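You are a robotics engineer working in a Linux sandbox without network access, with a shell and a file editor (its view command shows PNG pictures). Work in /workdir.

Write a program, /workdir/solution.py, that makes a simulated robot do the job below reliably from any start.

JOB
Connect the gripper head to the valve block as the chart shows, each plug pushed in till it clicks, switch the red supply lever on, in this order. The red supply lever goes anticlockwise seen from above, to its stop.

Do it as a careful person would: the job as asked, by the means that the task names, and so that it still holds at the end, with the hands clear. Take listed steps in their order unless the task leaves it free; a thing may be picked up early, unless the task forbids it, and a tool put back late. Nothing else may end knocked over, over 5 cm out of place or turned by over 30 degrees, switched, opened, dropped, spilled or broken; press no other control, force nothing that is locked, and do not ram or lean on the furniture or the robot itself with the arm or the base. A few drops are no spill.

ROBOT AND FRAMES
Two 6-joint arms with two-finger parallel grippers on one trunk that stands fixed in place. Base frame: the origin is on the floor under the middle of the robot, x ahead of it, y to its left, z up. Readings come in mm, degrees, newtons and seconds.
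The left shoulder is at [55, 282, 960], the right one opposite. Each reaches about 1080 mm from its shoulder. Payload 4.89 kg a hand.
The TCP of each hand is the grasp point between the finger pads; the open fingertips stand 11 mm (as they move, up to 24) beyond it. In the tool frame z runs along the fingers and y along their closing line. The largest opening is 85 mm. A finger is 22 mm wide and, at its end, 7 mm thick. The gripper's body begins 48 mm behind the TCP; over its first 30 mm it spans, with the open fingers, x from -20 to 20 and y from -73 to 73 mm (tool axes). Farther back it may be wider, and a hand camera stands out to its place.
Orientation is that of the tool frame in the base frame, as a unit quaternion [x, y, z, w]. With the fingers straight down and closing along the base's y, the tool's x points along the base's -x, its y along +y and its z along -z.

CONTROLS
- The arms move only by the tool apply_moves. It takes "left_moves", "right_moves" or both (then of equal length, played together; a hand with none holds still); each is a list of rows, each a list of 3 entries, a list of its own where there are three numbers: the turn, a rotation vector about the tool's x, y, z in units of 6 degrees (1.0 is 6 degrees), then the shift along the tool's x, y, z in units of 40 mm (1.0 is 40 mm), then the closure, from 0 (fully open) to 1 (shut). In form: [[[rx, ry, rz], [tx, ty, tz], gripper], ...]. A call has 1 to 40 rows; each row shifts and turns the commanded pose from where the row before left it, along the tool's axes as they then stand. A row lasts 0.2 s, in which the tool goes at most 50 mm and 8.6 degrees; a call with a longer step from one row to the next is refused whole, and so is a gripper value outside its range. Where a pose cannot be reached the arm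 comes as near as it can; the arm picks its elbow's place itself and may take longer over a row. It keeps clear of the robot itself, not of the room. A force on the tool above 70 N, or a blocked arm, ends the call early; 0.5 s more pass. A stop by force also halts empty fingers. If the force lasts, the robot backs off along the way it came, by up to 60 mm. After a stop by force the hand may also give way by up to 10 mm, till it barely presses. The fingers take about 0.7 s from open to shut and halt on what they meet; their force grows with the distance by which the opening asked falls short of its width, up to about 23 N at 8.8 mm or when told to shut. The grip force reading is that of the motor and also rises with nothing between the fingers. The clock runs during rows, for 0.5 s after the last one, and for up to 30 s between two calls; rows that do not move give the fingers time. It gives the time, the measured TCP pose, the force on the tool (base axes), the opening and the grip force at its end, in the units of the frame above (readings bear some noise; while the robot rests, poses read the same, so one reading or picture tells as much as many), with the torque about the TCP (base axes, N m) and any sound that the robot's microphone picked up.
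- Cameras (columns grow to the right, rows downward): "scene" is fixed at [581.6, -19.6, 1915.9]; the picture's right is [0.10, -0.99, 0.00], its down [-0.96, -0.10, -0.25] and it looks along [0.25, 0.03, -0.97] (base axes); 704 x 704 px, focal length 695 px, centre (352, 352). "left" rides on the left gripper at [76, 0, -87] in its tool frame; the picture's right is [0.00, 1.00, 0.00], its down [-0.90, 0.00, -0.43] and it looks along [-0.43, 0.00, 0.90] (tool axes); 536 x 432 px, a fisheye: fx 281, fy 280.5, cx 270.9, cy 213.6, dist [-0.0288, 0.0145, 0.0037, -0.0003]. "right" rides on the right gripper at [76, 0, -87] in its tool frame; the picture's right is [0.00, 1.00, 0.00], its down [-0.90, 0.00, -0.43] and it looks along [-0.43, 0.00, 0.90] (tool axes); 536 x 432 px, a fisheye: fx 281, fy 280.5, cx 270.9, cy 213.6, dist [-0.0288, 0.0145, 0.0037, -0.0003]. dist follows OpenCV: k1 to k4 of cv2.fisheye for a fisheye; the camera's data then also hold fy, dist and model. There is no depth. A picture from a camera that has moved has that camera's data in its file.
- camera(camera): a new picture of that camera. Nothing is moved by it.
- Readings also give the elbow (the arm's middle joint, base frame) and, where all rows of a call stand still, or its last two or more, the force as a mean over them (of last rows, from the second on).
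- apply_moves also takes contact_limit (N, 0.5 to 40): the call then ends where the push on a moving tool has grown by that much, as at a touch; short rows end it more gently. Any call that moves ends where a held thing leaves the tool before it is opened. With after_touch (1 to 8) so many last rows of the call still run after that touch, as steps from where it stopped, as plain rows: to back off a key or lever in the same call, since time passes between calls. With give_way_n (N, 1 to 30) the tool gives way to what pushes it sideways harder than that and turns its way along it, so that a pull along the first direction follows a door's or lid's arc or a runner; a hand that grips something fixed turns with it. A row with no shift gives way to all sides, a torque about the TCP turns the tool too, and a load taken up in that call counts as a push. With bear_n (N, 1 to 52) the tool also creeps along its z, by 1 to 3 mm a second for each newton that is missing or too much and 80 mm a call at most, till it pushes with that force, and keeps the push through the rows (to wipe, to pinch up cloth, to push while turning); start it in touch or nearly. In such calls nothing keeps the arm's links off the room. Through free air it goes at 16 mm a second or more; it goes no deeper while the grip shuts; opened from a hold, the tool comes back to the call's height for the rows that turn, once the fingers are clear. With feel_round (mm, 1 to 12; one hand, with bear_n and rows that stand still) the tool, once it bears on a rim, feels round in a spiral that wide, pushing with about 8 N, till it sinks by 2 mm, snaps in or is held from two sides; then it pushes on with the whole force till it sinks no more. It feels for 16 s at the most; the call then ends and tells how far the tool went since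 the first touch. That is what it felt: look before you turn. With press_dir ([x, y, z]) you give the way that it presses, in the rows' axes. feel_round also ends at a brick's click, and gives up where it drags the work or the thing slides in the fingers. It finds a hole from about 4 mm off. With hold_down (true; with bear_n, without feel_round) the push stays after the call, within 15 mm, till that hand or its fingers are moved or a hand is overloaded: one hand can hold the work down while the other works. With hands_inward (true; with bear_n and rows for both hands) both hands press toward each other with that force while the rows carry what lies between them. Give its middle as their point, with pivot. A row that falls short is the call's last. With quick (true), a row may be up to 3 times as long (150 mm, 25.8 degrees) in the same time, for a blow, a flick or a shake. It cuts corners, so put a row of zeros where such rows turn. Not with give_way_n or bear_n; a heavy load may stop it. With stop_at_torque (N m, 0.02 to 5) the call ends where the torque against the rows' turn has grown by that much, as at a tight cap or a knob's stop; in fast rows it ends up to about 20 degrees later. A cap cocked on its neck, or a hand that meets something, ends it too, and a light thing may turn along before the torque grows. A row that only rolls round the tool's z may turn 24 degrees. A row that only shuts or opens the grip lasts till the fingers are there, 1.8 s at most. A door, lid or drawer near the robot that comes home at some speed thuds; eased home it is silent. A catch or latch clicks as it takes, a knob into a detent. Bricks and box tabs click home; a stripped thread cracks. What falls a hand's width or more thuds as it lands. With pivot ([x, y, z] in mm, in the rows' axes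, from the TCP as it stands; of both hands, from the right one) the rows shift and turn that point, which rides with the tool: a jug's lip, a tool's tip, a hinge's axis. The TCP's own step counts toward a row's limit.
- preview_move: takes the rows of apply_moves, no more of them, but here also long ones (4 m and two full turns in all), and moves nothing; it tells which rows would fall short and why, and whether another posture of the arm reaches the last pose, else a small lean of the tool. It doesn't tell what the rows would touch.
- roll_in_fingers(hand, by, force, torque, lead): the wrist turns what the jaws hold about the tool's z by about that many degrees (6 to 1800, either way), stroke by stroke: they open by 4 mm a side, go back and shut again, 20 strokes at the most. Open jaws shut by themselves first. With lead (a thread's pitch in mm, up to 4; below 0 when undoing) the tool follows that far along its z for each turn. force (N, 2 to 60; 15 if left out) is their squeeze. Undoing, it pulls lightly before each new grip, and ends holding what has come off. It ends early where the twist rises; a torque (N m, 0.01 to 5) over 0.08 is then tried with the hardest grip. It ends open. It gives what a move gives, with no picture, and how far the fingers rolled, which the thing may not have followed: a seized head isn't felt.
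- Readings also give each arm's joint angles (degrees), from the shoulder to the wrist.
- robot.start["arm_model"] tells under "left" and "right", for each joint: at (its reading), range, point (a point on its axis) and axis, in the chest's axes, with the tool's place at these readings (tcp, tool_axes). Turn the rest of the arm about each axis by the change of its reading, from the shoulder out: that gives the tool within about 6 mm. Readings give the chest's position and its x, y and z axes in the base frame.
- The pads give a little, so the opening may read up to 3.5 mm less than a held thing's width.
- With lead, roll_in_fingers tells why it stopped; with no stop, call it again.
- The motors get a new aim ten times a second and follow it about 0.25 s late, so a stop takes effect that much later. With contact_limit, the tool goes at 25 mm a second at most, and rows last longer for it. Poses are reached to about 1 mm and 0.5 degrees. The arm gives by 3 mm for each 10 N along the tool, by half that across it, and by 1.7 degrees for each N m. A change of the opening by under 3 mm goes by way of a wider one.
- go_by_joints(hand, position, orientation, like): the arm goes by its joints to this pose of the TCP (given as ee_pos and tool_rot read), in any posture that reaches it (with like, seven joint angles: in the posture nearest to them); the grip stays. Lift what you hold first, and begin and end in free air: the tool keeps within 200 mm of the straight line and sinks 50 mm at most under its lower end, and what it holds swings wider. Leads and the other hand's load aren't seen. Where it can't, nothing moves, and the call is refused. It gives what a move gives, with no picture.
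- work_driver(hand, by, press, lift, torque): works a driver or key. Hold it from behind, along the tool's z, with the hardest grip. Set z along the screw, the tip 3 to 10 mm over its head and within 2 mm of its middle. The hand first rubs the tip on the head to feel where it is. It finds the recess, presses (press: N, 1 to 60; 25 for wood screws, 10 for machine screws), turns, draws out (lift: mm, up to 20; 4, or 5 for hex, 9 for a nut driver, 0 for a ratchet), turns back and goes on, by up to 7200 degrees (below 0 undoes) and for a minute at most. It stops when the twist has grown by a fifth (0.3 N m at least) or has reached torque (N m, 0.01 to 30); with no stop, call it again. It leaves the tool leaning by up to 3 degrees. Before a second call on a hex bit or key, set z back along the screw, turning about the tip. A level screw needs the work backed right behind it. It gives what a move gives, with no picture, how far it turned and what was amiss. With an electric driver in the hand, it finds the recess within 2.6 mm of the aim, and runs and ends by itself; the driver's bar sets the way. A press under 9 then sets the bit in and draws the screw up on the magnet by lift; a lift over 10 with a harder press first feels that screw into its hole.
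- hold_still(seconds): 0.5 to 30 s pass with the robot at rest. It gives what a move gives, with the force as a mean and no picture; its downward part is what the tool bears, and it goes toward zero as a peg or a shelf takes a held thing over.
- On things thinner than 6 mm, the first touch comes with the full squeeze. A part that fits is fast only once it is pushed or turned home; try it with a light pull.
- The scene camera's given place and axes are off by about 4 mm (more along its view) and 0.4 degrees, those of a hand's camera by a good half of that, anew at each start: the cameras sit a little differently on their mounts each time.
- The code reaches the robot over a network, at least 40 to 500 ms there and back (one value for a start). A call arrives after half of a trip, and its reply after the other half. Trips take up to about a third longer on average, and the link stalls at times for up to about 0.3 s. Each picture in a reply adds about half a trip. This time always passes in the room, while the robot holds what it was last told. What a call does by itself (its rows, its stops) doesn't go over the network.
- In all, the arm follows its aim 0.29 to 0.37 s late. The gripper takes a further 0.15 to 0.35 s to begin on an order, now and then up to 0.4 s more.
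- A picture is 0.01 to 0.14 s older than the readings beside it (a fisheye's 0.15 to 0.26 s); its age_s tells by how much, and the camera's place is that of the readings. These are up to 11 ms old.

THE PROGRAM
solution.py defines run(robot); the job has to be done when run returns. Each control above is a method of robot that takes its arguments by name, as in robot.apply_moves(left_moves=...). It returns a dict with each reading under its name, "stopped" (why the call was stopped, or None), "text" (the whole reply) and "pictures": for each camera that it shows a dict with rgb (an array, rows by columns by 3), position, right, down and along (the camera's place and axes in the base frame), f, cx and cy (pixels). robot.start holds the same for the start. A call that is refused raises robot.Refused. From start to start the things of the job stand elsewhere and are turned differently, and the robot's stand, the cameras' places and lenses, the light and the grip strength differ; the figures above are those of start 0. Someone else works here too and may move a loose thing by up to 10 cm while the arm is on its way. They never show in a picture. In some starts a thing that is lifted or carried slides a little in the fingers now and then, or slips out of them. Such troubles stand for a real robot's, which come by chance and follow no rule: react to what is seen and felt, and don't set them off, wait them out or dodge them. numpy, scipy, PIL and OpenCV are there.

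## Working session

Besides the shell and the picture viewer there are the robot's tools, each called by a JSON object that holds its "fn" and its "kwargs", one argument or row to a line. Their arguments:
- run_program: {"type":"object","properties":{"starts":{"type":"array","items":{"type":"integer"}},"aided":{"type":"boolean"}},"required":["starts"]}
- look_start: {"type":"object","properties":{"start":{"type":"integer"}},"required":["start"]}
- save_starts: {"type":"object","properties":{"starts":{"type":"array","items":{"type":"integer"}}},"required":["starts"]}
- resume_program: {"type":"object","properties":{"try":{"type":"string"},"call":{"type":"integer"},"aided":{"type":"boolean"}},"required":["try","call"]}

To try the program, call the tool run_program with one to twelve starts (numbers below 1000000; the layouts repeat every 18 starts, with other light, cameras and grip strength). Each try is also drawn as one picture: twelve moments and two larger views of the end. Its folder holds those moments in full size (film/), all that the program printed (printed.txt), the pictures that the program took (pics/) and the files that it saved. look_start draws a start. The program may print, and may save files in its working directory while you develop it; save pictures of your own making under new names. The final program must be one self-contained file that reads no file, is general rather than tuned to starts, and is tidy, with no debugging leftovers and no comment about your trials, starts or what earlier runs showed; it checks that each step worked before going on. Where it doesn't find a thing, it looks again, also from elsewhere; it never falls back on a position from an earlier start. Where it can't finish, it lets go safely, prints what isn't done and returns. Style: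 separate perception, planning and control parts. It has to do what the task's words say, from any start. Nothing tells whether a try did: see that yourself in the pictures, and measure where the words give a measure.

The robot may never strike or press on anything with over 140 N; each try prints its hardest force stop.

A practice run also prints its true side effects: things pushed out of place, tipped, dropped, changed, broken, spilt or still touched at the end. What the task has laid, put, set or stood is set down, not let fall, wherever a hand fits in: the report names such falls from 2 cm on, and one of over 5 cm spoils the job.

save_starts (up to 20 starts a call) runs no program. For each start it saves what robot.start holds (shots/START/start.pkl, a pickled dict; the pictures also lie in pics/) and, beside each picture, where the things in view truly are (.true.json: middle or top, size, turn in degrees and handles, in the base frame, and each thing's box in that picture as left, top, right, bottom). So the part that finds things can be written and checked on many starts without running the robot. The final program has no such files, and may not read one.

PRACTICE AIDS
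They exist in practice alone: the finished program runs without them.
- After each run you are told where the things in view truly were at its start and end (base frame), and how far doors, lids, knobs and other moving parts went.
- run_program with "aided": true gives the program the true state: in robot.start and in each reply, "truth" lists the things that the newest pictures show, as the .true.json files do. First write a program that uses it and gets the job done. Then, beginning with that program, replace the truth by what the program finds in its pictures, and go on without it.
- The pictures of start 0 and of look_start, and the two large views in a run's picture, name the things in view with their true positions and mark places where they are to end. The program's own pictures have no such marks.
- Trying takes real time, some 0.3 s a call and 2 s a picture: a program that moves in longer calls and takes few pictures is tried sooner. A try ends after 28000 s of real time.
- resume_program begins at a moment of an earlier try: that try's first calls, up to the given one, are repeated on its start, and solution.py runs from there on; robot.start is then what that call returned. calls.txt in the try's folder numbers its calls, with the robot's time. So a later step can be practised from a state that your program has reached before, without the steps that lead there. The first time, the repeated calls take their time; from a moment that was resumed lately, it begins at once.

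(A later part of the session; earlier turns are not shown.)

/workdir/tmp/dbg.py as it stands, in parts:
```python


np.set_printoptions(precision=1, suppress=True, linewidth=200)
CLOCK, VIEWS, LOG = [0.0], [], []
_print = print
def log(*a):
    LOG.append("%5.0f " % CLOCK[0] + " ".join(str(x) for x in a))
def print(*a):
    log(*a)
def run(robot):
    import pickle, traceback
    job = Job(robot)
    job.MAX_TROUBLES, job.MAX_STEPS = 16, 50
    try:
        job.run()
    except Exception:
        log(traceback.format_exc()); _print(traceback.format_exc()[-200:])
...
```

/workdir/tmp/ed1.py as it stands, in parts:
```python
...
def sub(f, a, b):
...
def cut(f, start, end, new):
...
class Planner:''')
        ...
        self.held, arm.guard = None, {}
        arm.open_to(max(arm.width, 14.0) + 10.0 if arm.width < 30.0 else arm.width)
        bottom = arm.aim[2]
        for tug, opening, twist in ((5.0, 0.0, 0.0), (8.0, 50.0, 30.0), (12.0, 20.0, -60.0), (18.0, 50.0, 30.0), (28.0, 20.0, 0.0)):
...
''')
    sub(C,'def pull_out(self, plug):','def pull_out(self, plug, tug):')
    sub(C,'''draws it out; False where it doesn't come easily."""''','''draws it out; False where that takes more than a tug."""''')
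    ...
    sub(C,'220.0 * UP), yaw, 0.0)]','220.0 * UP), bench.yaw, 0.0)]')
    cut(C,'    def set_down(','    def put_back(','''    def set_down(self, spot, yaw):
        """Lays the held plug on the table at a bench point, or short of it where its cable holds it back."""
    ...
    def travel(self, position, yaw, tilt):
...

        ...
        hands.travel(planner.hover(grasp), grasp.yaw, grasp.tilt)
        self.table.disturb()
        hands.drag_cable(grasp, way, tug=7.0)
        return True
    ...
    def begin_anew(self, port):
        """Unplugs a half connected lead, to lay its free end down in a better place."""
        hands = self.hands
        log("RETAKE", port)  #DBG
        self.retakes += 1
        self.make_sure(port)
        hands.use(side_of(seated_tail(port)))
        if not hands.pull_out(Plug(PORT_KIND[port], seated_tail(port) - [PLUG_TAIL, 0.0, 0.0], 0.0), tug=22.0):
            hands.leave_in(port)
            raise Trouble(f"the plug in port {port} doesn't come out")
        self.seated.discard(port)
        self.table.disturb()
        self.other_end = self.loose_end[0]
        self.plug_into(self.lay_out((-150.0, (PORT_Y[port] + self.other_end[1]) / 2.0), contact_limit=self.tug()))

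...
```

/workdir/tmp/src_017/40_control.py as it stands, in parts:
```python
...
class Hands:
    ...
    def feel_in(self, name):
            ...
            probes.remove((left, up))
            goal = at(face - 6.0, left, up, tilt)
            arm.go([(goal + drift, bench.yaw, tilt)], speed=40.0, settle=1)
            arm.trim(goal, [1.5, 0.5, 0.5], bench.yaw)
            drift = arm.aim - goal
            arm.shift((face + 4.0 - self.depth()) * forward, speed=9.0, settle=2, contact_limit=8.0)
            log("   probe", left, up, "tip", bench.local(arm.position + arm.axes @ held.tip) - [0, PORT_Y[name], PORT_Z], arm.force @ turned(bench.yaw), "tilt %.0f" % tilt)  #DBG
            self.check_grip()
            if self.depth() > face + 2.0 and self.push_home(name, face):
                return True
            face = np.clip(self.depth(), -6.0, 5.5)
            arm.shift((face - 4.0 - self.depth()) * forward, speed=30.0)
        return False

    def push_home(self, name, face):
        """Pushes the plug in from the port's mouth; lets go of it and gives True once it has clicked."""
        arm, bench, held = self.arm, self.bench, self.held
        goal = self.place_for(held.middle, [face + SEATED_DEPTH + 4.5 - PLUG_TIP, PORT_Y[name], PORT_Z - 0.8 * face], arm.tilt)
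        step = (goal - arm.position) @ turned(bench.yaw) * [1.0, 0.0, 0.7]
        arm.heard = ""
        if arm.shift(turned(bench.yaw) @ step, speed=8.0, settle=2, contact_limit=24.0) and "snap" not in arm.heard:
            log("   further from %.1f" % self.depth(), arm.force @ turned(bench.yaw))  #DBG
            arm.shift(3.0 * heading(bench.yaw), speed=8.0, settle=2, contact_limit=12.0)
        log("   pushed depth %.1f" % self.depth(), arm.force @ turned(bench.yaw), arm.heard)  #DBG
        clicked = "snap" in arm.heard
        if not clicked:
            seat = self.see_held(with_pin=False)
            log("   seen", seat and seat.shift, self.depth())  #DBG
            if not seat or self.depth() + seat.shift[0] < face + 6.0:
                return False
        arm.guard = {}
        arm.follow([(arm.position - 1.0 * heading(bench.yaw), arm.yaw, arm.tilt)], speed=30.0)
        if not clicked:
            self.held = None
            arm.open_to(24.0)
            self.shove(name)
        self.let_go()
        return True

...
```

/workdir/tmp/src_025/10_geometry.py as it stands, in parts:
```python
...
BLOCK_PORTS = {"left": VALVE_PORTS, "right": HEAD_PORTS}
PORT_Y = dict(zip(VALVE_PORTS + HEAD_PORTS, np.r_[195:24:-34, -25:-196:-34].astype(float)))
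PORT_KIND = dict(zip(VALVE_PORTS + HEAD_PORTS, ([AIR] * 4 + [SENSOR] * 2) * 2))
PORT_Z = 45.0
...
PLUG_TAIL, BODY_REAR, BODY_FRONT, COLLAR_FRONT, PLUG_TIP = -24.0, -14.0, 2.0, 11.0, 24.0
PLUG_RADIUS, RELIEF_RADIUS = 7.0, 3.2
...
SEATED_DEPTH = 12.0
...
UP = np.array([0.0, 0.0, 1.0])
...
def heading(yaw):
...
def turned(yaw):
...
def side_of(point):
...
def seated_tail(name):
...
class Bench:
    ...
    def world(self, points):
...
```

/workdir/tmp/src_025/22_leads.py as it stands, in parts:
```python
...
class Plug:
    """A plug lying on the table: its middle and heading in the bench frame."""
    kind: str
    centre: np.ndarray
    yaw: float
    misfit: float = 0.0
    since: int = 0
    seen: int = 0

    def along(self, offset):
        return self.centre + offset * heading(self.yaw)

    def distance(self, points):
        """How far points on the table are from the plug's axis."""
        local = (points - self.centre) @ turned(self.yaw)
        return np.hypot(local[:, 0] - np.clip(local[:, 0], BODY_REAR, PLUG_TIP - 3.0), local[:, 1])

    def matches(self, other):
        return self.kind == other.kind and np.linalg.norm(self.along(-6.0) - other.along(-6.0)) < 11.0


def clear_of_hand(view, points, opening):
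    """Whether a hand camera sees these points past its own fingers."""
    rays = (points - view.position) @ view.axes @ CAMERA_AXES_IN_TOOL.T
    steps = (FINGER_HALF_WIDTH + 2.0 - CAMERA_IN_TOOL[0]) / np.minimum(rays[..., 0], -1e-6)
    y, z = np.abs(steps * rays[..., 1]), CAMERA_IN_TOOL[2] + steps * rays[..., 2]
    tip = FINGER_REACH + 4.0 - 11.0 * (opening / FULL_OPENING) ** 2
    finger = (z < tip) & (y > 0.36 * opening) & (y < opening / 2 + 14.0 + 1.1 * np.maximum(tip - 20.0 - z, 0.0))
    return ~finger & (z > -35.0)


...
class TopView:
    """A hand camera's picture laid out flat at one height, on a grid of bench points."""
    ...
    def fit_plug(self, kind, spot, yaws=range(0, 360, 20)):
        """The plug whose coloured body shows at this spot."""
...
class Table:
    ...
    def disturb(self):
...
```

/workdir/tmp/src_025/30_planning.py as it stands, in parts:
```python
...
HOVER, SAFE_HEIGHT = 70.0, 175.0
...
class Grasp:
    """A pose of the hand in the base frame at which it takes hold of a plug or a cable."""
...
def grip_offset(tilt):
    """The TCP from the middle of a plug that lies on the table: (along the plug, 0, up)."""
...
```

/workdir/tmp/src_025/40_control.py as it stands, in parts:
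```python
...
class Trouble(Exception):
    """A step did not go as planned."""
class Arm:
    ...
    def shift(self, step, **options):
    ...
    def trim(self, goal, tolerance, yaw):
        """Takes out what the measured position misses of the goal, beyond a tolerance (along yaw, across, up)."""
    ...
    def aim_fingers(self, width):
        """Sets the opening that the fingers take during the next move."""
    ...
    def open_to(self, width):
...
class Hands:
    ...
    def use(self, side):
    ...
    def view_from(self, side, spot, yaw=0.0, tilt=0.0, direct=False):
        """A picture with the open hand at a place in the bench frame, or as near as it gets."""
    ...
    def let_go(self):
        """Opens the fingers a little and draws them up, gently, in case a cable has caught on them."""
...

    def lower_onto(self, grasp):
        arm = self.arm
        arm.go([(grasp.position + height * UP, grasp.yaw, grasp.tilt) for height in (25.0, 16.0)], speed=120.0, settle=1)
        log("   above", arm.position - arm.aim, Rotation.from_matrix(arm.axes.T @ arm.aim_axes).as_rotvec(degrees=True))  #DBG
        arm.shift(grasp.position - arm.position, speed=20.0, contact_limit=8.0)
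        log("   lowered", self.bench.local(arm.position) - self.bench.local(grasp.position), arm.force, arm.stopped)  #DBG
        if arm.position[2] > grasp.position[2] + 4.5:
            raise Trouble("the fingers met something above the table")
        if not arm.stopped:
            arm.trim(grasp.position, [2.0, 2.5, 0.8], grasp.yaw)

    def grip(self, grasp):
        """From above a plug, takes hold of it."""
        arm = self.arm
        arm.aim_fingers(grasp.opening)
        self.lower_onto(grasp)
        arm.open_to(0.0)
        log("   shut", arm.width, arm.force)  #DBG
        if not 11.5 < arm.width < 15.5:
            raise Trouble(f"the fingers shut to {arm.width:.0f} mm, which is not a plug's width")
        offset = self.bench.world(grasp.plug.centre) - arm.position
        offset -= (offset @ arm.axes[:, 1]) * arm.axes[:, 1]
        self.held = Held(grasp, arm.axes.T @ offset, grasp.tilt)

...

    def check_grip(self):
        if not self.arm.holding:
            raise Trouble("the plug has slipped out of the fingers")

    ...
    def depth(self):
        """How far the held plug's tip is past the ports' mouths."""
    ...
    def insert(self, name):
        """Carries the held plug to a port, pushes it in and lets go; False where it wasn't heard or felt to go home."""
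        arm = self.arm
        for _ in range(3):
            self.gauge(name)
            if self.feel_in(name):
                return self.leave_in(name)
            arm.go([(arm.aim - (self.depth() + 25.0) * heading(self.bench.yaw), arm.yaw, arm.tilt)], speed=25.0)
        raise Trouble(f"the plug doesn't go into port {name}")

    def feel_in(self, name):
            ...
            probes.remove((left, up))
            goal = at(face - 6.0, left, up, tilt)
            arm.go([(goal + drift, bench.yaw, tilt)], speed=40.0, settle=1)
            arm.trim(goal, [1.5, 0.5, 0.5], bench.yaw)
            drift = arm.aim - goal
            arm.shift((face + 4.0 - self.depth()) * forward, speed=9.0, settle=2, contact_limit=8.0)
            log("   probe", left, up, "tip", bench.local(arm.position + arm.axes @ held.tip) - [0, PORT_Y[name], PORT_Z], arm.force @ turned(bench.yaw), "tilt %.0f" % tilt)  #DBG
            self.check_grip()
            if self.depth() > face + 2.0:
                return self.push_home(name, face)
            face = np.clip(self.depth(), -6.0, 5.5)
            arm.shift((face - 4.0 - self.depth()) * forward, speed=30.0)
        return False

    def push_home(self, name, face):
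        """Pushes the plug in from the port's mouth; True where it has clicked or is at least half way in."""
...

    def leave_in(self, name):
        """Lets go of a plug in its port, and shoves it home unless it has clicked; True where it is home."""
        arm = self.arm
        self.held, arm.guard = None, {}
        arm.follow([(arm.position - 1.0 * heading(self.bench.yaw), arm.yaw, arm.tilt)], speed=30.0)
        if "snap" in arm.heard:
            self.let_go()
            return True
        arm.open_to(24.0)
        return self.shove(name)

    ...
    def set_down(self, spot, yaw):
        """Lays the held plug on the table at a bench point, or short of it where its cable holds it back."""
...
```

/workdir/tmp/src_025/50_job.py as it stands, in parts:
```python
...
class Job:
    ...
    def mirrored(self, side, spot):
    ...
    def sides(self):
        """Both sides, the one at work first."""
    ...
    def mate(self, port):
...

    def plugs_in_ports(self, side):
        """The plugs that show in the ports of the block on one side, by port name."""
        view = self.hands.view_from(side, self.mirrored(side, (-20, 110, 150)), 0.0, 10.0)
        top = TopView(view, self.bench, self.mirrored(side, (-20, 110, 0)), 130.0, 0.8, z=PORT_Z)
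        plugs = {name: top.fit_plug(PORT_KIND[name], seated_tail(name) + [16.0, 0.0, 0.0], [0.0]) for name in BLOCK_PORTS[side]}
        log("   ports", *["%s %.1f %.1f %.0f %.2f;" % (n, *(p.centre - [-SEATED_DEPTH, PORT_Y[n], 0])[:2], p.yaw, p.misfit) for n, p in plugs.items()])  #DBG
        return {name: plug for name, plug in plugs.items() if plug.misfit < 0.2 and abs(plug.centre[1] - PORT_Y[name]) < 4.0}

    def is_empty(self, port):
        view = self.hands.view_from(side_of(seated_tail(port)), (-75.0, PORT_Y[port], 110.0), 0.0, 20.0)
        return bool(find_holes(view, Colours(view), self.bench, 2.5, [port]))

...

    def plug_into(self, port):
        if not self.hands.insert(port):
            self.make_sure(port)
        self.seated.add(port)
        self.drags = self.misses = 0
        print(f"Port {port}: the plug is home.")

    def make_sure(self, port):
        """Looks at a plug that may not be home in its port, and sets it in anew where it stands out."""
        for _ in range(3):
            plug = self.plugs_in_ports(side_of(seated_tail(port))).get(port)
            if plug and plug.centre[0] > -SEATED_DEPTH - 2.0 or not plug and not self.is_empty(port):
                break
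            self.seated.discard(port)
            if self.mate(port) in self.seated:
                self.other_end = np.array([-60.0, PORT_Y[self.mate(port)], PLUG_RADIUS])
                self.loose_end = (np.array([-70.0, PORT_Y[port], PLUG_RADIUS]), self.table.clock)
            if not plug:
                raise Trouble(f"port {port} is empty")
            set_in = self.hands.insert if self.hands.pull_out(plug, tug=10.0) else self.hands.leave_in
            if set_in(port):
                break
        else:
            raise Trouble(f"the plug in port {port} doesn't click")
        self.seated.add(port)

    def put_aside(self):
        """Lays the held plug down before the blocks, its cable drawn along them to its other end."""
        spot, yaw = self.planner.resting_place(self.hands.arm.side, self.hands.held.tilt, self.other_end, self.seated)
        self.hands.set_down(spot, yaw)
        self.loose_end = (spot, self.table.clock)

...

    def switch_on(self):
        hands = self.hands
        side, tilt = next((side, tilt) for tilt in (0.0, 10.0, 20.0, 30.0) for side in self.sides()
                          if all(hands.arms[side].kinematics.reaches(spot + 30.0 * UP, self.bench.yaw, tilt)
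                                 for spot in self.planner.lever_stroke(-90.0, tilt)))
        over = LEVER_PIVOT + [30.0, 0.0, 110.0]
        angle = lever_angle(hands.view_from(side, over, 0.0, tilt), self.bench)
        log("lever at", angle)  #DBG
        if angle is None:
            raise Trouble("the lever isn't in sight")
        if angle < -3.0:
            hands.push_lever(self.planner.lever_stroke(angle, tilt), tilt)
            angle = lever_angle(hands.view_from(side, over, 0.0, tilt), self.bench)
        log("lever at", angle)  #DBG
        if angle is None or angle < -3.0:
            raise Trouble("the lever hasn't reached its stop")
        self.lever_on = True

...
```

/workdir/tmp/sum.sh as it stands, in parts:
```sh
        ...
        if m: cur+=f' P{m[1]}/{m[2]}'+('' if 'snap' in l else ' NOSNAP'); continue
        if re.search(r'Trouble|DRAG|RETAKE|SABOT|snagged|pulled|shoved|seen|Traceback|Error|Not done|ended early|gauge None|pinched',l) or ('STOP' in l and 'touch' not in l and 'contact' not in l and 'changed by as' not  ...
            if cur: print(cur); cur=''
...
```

```bash
cd /workdir/tmp && cat > ed9.py <<'P'
from ed1 import *
# let_go
sub(C,'''        arm.open_to(max(arm.width, 14.0) + 10.0 if arm.width < 30.0 else arm.width)
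''','''        if arm.closure == 1.0 or arm.width < 20.0:
            arm.open_to(max(arm.width, 14.0) + 10.0)
''')
sub(C,'def lower_onto(self, grasp):','def lower_onto(self, grasp, tolerance=(2.0, 2.5, 0.8)):')
sub(C,'arm.trim(grasp.position, [2.0, 2.5, 0.8], grasp.yaw)','arm.trim(grasp.position, tolerance, grasp.yaw)')
sub(C,'def grip(self, grasp):','def grip(self, grasp, **options):')
sub(C,'''        self.lower_onto(grasp)
        arm.open_to(0.0)
''','''        self.lower_onto(grasp, **options)
        arm.open_to(0.0)
''')
cut(C,'    def pull_out(self, plug, tug):','    def check_grip(self):','''    def grip_in_port(self, name, gap):
        """Takes hold of the plug in a port, where it stands out by a gap."""
        plug, bench = seated_plug(name, gap), self.bench
        self.use(side_of(plug.centre))
        grasp = Grasp(self.arm.side, plug, bench.world(plug.centre + grip_offset(10.0) - [1.0, 0.0, 3.0]), bench.yaw, 10.0, 0.0, 0.0)
        self.arm.aim_fingers(grasp.opening)
        self.travel(grasp.position + HOVER * UP, grasp.yaw, grasp.tilt)
        self.grip(grasp, tolerance=(1.5, 0.6, 0.6))

    def press_home(self, name, gap):
        """Pushes the plug in a port in as far as it goes."""
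        self.grip_in_port(name, gap)
        self.arm.heard = ""  #DBG
        self.arm.shift((gap + 5.0) * heading(self.bench.yaw), speed=8.0, settle=2, contact_limit=22.0)
        log("   pressed", name, "gap %.1f depth %.1f" % (gap, self.depth()), self.arm.force @ turned(self.bench.yaw), self.arm.heard)  #DBG
        self.leave_in()

    def pull_out(self, name, gap):
        """Draws the plug out of a port; False where it holds too fast and was left in."""
        self.grip_in_port(name, gap)
        free = self.arm.shift(-30.0 * heading(self.bench.yaw), speed=12.0, contact_limit=22.0)
        log("   pulled", free, self.depth(), self.arm.force @ turned(self.bench.yaw), self.arm.heard)  #DBG
        if not free:
            self.leave_in()
        return free

''')
sub(C,'''pushes it in and lets go; False where it wasn't heard or felt to go home."""''','''pushes it in and lets go; False where it wasn't heard to click."""''')
sub(C,'''                return self.leave_in(name)
''','''                clicked = "snap" in arm.heard
                self.leave_in()
                return clicked
''')
sub(C,'''            if self.depth() > face + 2.0:
                return self.push_home(name, face)
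''','''            if self.depth() > face + 2.0 and self.push_home(name, face):
                return True
''')
cut(C,'    def leave_in(self, name):','    def set_down(self','''    def leave_in(self):
        """Lets go of a plug in its port.  The fingers open before the hand draws back."""
        arm = self.arm
        self.held, arm.guard = None, {}
        arm.open_to(24.0)
        arm.shift(-3.0 * heading(self.bench.yaw), speed=30.0)
        self.let_go()

''')
sub(L,'''def clear_of_hand(''','''def seated_plug(name, gap=0.0):
    return Plug(PORT_KIND[name], np.array([-SEATED_DEPTH - gap, PORT_Y[name], PORT_Z]), 0.0)


def gaps_in_ports(top, names):
    """How far the plug in each port stands out from the others, in a view at the ports' height; inf where none shows."""
    plugs = {name: top.fit_plug(PORT_KIND[name], seated_plug(name, 8.0).centre, [0.0]) for name in names}
    log("   ports", *["%s %.1f %.1f %.0f %.2f;" % (n, *(p.centre - [-SEATED_DEPTH, PORT_Y[n], 0])[:2], p.yaw, p.misfit) for n, p in plugs.items()])  #DBG
    gaps = {name: -SEATED_DEPTH - plug.centre[0] for name, plug in plugs.items()
            if plug.misfit < 0.2 and abs(plug.centre[1] - PORT_Y[name]) < 4.0}
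    flush = np.clip(np.median([0.0, *gaps.values()]), -1.0, 1.0)
    return {name: gaps.get(name, np.inf) - flush for name in names}


def clear_of_hand(''')
sub(L,'"""A plug lying on the table: its middle and heading in the bench frame."""','"""A level plug: its middle and heading in the bench frame."""')
cut(J,'    def plugs_in_ports(self, side):','    def is_empty(','''    def gaps(self, side):
        """How far the plugs stand out of the block on one side, by port name."""
        view = self.hands.view_from(side, self.mirrored(side, (-20, 110, 150)), 0.0, 10.0)
        return gaps_in_ports(TopView(view, self.bench, self.mirrored(side, (-20, 110, 0)), 130.0, 0.8, z=PORT_Z), BLOCK_PORTS[side])

    def gap(self, port):
        """How far the plug in a port stands out, taken as 0 where it is there but hidden."""
        gap = self.gaps(side_of(seated_tail(port)))[port]
        if gap > 8.0 and self.is_empty(port):
            self.unseat(port)
            raise Trouble(f"port {port} is empty")
        return gap if gap < PLUG_TIP else 0.0

''')
cut(J,'''        self.make_sure(port)
        hands.use(side_of(seated_tail(port)))''','''        self.table.disturb()
        if free_end:''','''        if not hands.pull_out(port, self.gap(port)):
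            raise Trouble(f"the plug in port {port} doesn't come out")
        self.seated.discard(port)
''')
cut(J,'    def plug_into(self, port):','    def put_aside(self):','''    def plug_into(self, port):
        clicked = self.hands.insert(port)
        self.seated.add(port)
        if not clicked:
            self.hands.press_home(port, self.gap(port))
            self.make_sure(port)
        self.drags = self.misses = 0
        print(f"Port {port}: the plug is home.")

    def unseat(self, port):
        self.seated.discard(port)
        self.other_end = np.array([-60.0, PORT_Y[self.mate(port)], PLUG_RADIUS])
        self.loose_end = (np.array([-70.0, PORT_Y[port], PLUG_RADIUS]), self.table.clock)

    def make_sure(self, port, slack=2.0):
        """Presses the plug in a port home, or sets it in anew, till it is seen to stand out by less than the slack."""
        hands = self.hands
        for attempt in range(5):
            gap = self.gap(port)
            if gap < slack:
                return
            if attempt % 2 == 0:
                hands.press_home(port, gap)
            elif hands.pull_out(port, gap):
                self.unseat(port)
                hands.insert(port)
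                self.seated.add(port)
            slack = 2.0
        raise Trouble(f"the plug in port {port} doesn't stay home")

''')
cut(J,'''        hands = self.hands
        for side in self.sides():
            plugs = self.plugs_in_ports(side)''','    def switch_on(self):','''        for slack in (1.1, 2.0, 2.0):
            doubtful = [port for side in self.sides() for port, gap in self.gaps(side).items() if gap > slack]
            if not doubtful:
                return
            for port in doubtful:
                self.make_sure(port, slack)

''')
P
python3 ed9.py && cd .. && sed -i 's/pulled|shoved/pulled|pressed/' tmp/sum.sh && grep -h "ports" runs/02[2-4]*/log.txt | cut -c1-200 | tail -30; grep -n "leave_in\|shove\|plugs_in_ports\|pull_out" src/*.py
```

```text
 2755 Not done: ports E are empty and the supply is off.
  157    ports 1 0.4 1.0 4 1.00; 2 -0.4 -0.4 0 0.04; 3 1.2 0.1 -2 0.98; 4 2.1 0.0 0 0.96; 5 0.9 0.5 2 1.00; 6 0.8 -1.9 -6 1.00;
  339    ports 1 0.6 2.0 9 1.00; 2 0.6 -0.5 0 0.03; 3 0.9 0.1 -2 0.99; 4 0.6 -0.1 -0 0.03; 5 0.9 0.3 1 1.00; 6 0.8 -1.5 -5 1.00;
  559    ports 1 -0.2 -0.3 2 0.08; 2 0.7 -0.3 1 0.03; 3 0.9 0.0 -2 0.99; 4 0.5 -0.6 -0 0.03; 5 1.0 0.2 0 1.00; 6 0.8 -1.9 -6 1.00;
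  918    ports 1 -0.0 -0.5 1 0.15; 2 1.1 -0.5 0 0.04; 3 0.7 0.0 -1 0.99; 4 1.0 -0.4 -0 0.03; 5 0.8 -0.0 -1 0.03; 6 0.9 -1.1 -3 1.00;
 1307    ports 1 -0.7 -1.1 -1 0.04; 2 0.4 -0.5 1 0.03; 3 0.5 -0.3 -0 0.03; 4 0.5 -0.5 0 0.03; 5 0.8 -0.4 -0 0.02; 6 0.7 -1.8 -6 1.00;
 1563    ports A 0.6 0.6 2 0.03; B -2.6 -0.2 0 0.04; C 0.3 -0.2 -0 0.04; D 0.3 -0.0 -1 0.04; E -0.0 0.0 -1 0.03; F -0.1 0.5 -3 0.04;
 1693    ports A 0.8 0.7 2 0.03; B -2.3 -0.2 -0 0.03; C 0.6 -0.2 -1 0.03; D 0.6 -0.0 -1 0.04; E 0.8 -0.3 -1 0.03; F 0.4 0.2 -2 0.04;
 1727    ports 1 -0.8 -1.2 -1 0.04; 2 0.3 -0.6 1 0.04; 3 0.7 -0.8 1 0.03; 4 0.3 -0.4 2 0.06; 5 -1.2 -1.1 -3 0.12; 6 0.8 0.9 -2 0.13;
  176    ports 1 0.5 -0.3 2 1.00; 2 0.2 -0.2 0 0.03; 3 0.7 0.0 -0 0.99; 4 1.9 -0.0 0 0.97; 5 0.9 0.5 2 1.00; 6 0.6 -1.8 -6 1.00;
  408    ports 1 1.2 -0.2 3 0.99; 2 0.2 -0.2 0 0.03; 3 1.6 0.0 -1 0.96; 4 0.5 -0.1 -0 0.03; 5 0.8 0.2 1 1.00; 6 0.8 -2.4 -8 1.00;
  626    ports A 0.7 -0.6 -2 1.00; B 0.8 0.4 1 0.03; C 0.5 0.1 0 0.04; D 0.5 0.0 -1 0.04; E 1.0 0.1 1 1.00; F -0.3 5.1 17 1.00;
  876    ports 1 -2.3 -0.7 0 0.03; 2 0.3 -0.1 1 0.04; 3 2.4 0.0 -1 0.92; 4 0.5 -0.3 -0 0.04; 5 0.8 -1.2 -3 1.00; 6 0.6 0.0 -3 0.03;
 1110    ports A -0.3 -1.1 -5 1.00; B 0.2 0.4 0 0.04; C 0.4 0.3 0 0.04; D 0.5 0.3 -1 0.04; E -6.1 1.6 -4 0.03; F 0.3 0.4 -3 0.04;
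 1660    ports A 0.5 1.1 3 0.03; B 0.4 0.4 0 0.04; C 0.4 0.2 0 0.04; D 0.5 0.2 -1 0.04; E -6.2 1.5 -5 0.03; F 0.9 0.4 -2 0.03;
 1828    ports 1 -2.2 -0.4 -0 0.04; 2 0.4 0.0 1 0.04; 3 -5.4 0.2 0 0.03; 4 0.7 -0.3 -0 0.03; 5 0.7 0.0 -0 0.02; 6 -0.9 -0.0 -2 0.03;
 1887    ports A 0.5 1.1 3 0.03; B 0.3 0.2 -0 0.04; C 0.5 0.0 -0 0.03; D 0.5 0.1 -0 0.04; E -6.3 1.5 -5 0.03; F 0.8 0.3 -2 0.03;
  167    ports A 1.0 -0.3 -2 1.00; B -0.4 -0.8 -1 1.00; C 0.2 0.1 -0 0.04; D 0.5 0.0 -2 0.99; E 0.9 0.3 2 1.00; F -0.0 0.0 2 1.00;
  412    ports 1 -0.4 -1.2 -0 1.00; 2 0.2 -0.2 -0 0.03; 3 1.2 0.2 -4 0.96; 4 0.0 -0.2 -0 0.03; 5 0.9 0.2 1 1.00; 6 0.7 -1.9 -6 1.00;
  697    ports 1 -0.0 -1.5 -1 1.00; 2 -0.1 -0.4 0 0.03; 3 0.7 0.1 -4 0.98; 4 0.4 -0.5 -0 0.04; 5 -5.9 0.1 0 0.03; 6 0.7 -1.0 -3 1.00;
  967    ports 1 -0.4 -0.9 2 1.00; 2 0.1 -0.2 1 0.04; 3 -0.0 -0.1 0 0.03; 4 0.2 -0.3 -1 0.03; 5 0.2 -0.3 -1 0.03; 6 0.5 0.1 2 1.00;
 1226    ports A -6.8 0.6 3 0.03; B 0.6 0.1 -0 0.04; C -0.9 -0.1 0 0.03; D -3.5 0.0 -1 0.03; E 0.7 0.7 3 1.00; F -1.5 -0.3 -1 0.03;
 1520    ports A -7.2 0.8 2 0.03; B -3.4 0.3 -0 0.03; C -1.1 -0.1 0 0.04; D -3.6 0.0 -1 0.03; E 0.0 -0.4 -1 0.03; F -1.7 -0.1 -2 0.03;
 1639    ports A -7.6 1.5 2 0.03; B -3.2 0.4 -0 0.03; C -0.9 0.0 0 0.04; D -3.6 0.2 -1 0.03; E 0.3 -0.0 -1 0.03; F -1.4 -0.0 -1 0.03;
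 1665    ports A -6.1 0.2 4 0.03; B -3.1 0.2 -0 0.03; C -0.9 -0.2 0 0.04; D -3.5 -0.0 -1 0.03; E 0.3 -0.3 -1 0.03; F -1.5 -0.2 -2 0.03;
 1729    ports A -0.5 0.9 3 0.03; B -1.7 -0.3 1 1.00; C -1.1 0.2 0 0.04; D -3.6 0.5 -1 0.03; E 0.3 0.1 -1 0.03; F -1.5 0.1 -1 0.03;
 1751    ports 1 -2.7 -0.7 1 0.03; 2 0.2 -0.2 0 0.03; 3 0.1 -0.1 0 0.03; 4 0.4 -0.3 -0 0.03; 5 0.2 -0.2 0 0.03; 6 0.8 -1.1 0 0.02;
 1933    ports 1 -0.6 -0.2 -0 0.04; 2 -0.2 0.2 1 0.04; 3 0.0 0.4 0 0.03; 4 0.2 0.1 -0 0.03; 5 0.1 0.0 -0 0.02; 6 0.5 -0.8 0 0.02;
 2060    ports A -0.3 1.3 3 0.03; B -0.0 0.3 1 0.04; C -1.0 0.2 0 0.04; D -3.7 0.5 -1 0.03; E 0.2 0.2 -1 0.03; F -1.5 0.2 -1 0.03;
 2116    ports 1 0.2 -0.6 -0 0.03; 2 0.2 -0.4 2 0.04; 3 0.2 -0.1 0 0.03; 4 0.4 -0.3 -0 0.03; 5 0.3 -0.4 0 0.02; 6 0.7 -1.2 0 0.02;
src/40_control.py:254:        self.leave_in()
src/40_control.py:256:    def pull_out(self, name, gap):
src/40_control.py:262:            self.leave_in()
src/40_control.py:332:                self.leave_in()
src/40_control.py:385:    def leave_in(self):
src/50_job.py:261:        if not hands.pull_out(port, self.gap(port)):
src/50_job.py:310:            elif hands.pull_out(port, gap):
```

```bash
cd /workdir/tmp && cat > ed10.py <<'P'
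from ed1 import *
sub(J,'''        self.seated.discard(port)
        self.other_end = np.array([-60.0, PORT_Y[self.mate(port)], PLUG_RADIUS])
        self.loose_end = (np.array([-70.0, PORT_Y[port], PLUG_RADIUS]), self.table.clock)
''','''        self.seated.discard(port)
        if self.mate(port) in self.seated:
            self.other_end = np.array([-60.0, PORT_Y[self.mate(port)], PLUG_RADIUS])
            self.loose_end = (np.array([-70.0, PORT_Y[port], PLUG_RADIUS]), self.table.clock)
''')
sub(J,'''            raise Trouble(f"the plug in port {port} doesn't come out")
        self.seated.discard(port)
''','''            raise Trouble(f"the plug in port {port} doesn't come out")
        self.unseat(port)
''')
sub(L,'-1.0, 1.0)\n    return {name','-1.0, 0.0)\n    return {name')
P
python3 ed10.py && cd .. && ./build.sh tmp/dbg.py && python3 -c "import ast;ast.parse(open('solution.py').read())" && python3 - <<'P'
import sys; sys.path.insert(0,'/workdir')
import solution
print('ok')
P
sed -n 250,330p src/50_job.py
```

```text
ok
                raise Trouble("the loose leads can't be reached" if wanted else "no loose lead is in sight")
        log("LEAD", "x", grasp.side, grasp.plug.centre, "yaw %.0f tilt %.0f twist %.0f cost %.1f" % (grasp.plug.yaw, grasp.tilt, grasp.twist, grasp.cost), "plugs", len(self.table.fresh()))  #DBG
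        self.other_end = grasp.plug.along(-150.0)
        self.pick(grasp, buried=exposure(grasp.plug) > 0.2)
        self.plug_into(self.lay_out(grasp.plug.centre))

    def begin_anew(self, port, free_end):
        """Unplugs a half connected lead, to lay its free end down in a better place."""
        hands = self.hands
        log("RETAKE", port)  #DBG
        self.retakes += 1
        if not hands.pull_out(port, self.gap(port)):
            raise Trouble(f"the plug in port {port} doesn't come out")
        self.unseat(port)
        self.table.disturb()
        if free_end:
            self.table.take_off(free_end)
        self.other_end = self.loose_end[0]
        self.plug_into(self.lay_out((-150.0, (PORT_Y[port] + self.other_end[1]) / 2.0), contact_limit=self.tug()))

    def finish_lead(self, first, second):
        """Seats the free plug of the lead that hangs from the first port."""
        plug = self.find_loose_end(first)
        grasp = plug and self.planner.second_grasp(plug, second, self.seated, self.hands.arm.side)
        if plug:
            self.loose_end = (plug.centre, self.loose_end[1])
        if not grasp or grasp.cost > 5.0 + 2.0 * self.retakes:
            return self.begin_anew(first, plug)
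        log("END ", second, grasp.side, grasp.plug.centre, "yaw %.0f tilt %.0f twist %.0f cost %.1f" % (grasp.plug.yaw, grasp.tilt, grasp.twist, grasp.cost))  #DBG
        self.other_end = np.array([-60.0, PORT_Y[first], PLUG_RADIUS])
        self.pick(grasp)
        self.loose_end = (np.array([-70.0, PORT_Y[second], PLUG_RADIUS]), self.table.clock)
        if not self.planner.can_insert(grasp.side, second, grasp.tilt):
            return self.put_aside()
        self.plug_into(second)
        self.retakes = 0

    def plug_into(self, port):
        clicked = self.hands.insert(port)
        self.seated.add(port)
        if not clicked:
            self.hands.press_home(port, self.gap(port))
            self.make_sure(port)
        self.drags = self.misses = 0
        print(f"Port {port}: the plug is home.")

    def unseat(self, port):
        self.seated.discard(port)
        if self.mate(port) in self.seated:
            self.other_end = np.array([-60.0, PORT_Y[self.mate(port)], PLUG_RADIUS])
            self.loose_end = (np.array([-70.0, PORT_Y[port], PLUG_RADIUS]), self.table.clock)

    def make_sure(self, port, slack=2.0):
        """Presses the plug in a port home, or sets it in anew, till it is seen to stand out by less than the slack."""
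        hands = self.hands
        for attempt in range(5):
            gap = self.gap(port)
            if gap < slack:
                return
            if attempt % 2 == 0:
                hands.press_home(port, gap)
            elif hands.pull_out(port, gap):
                self.unseat(port)
                hands.insert(port)
                self.seated.add(port)
            slack = 2.0
        raise Trouble(f"the plug in port {port} doesn't stay home")

    def put_aside(self):
        """Lays the held plug down before the blocks, its cable drawn along them to its other end."""
        spot, yaw = self.planner.resting_place(self.hands.arm.side, self.hands.held.tilt, self.other_end, self.seated)
        self.hands.set_down(spot, yaw)
        self.loose_end = (spot, self.table.clock)

    def recover(self):
        """Empties the hand and takes it away from the work."""
        hands = self.hands
        try:
            if hands.held and hands.arm.holding and hands.arm.guard and hands.arm.stopped:
                self.planner.setbacks.append(hands.held.source)
                self.loose_end = (hands.held.source.plug.centre, self.table.clock)
```

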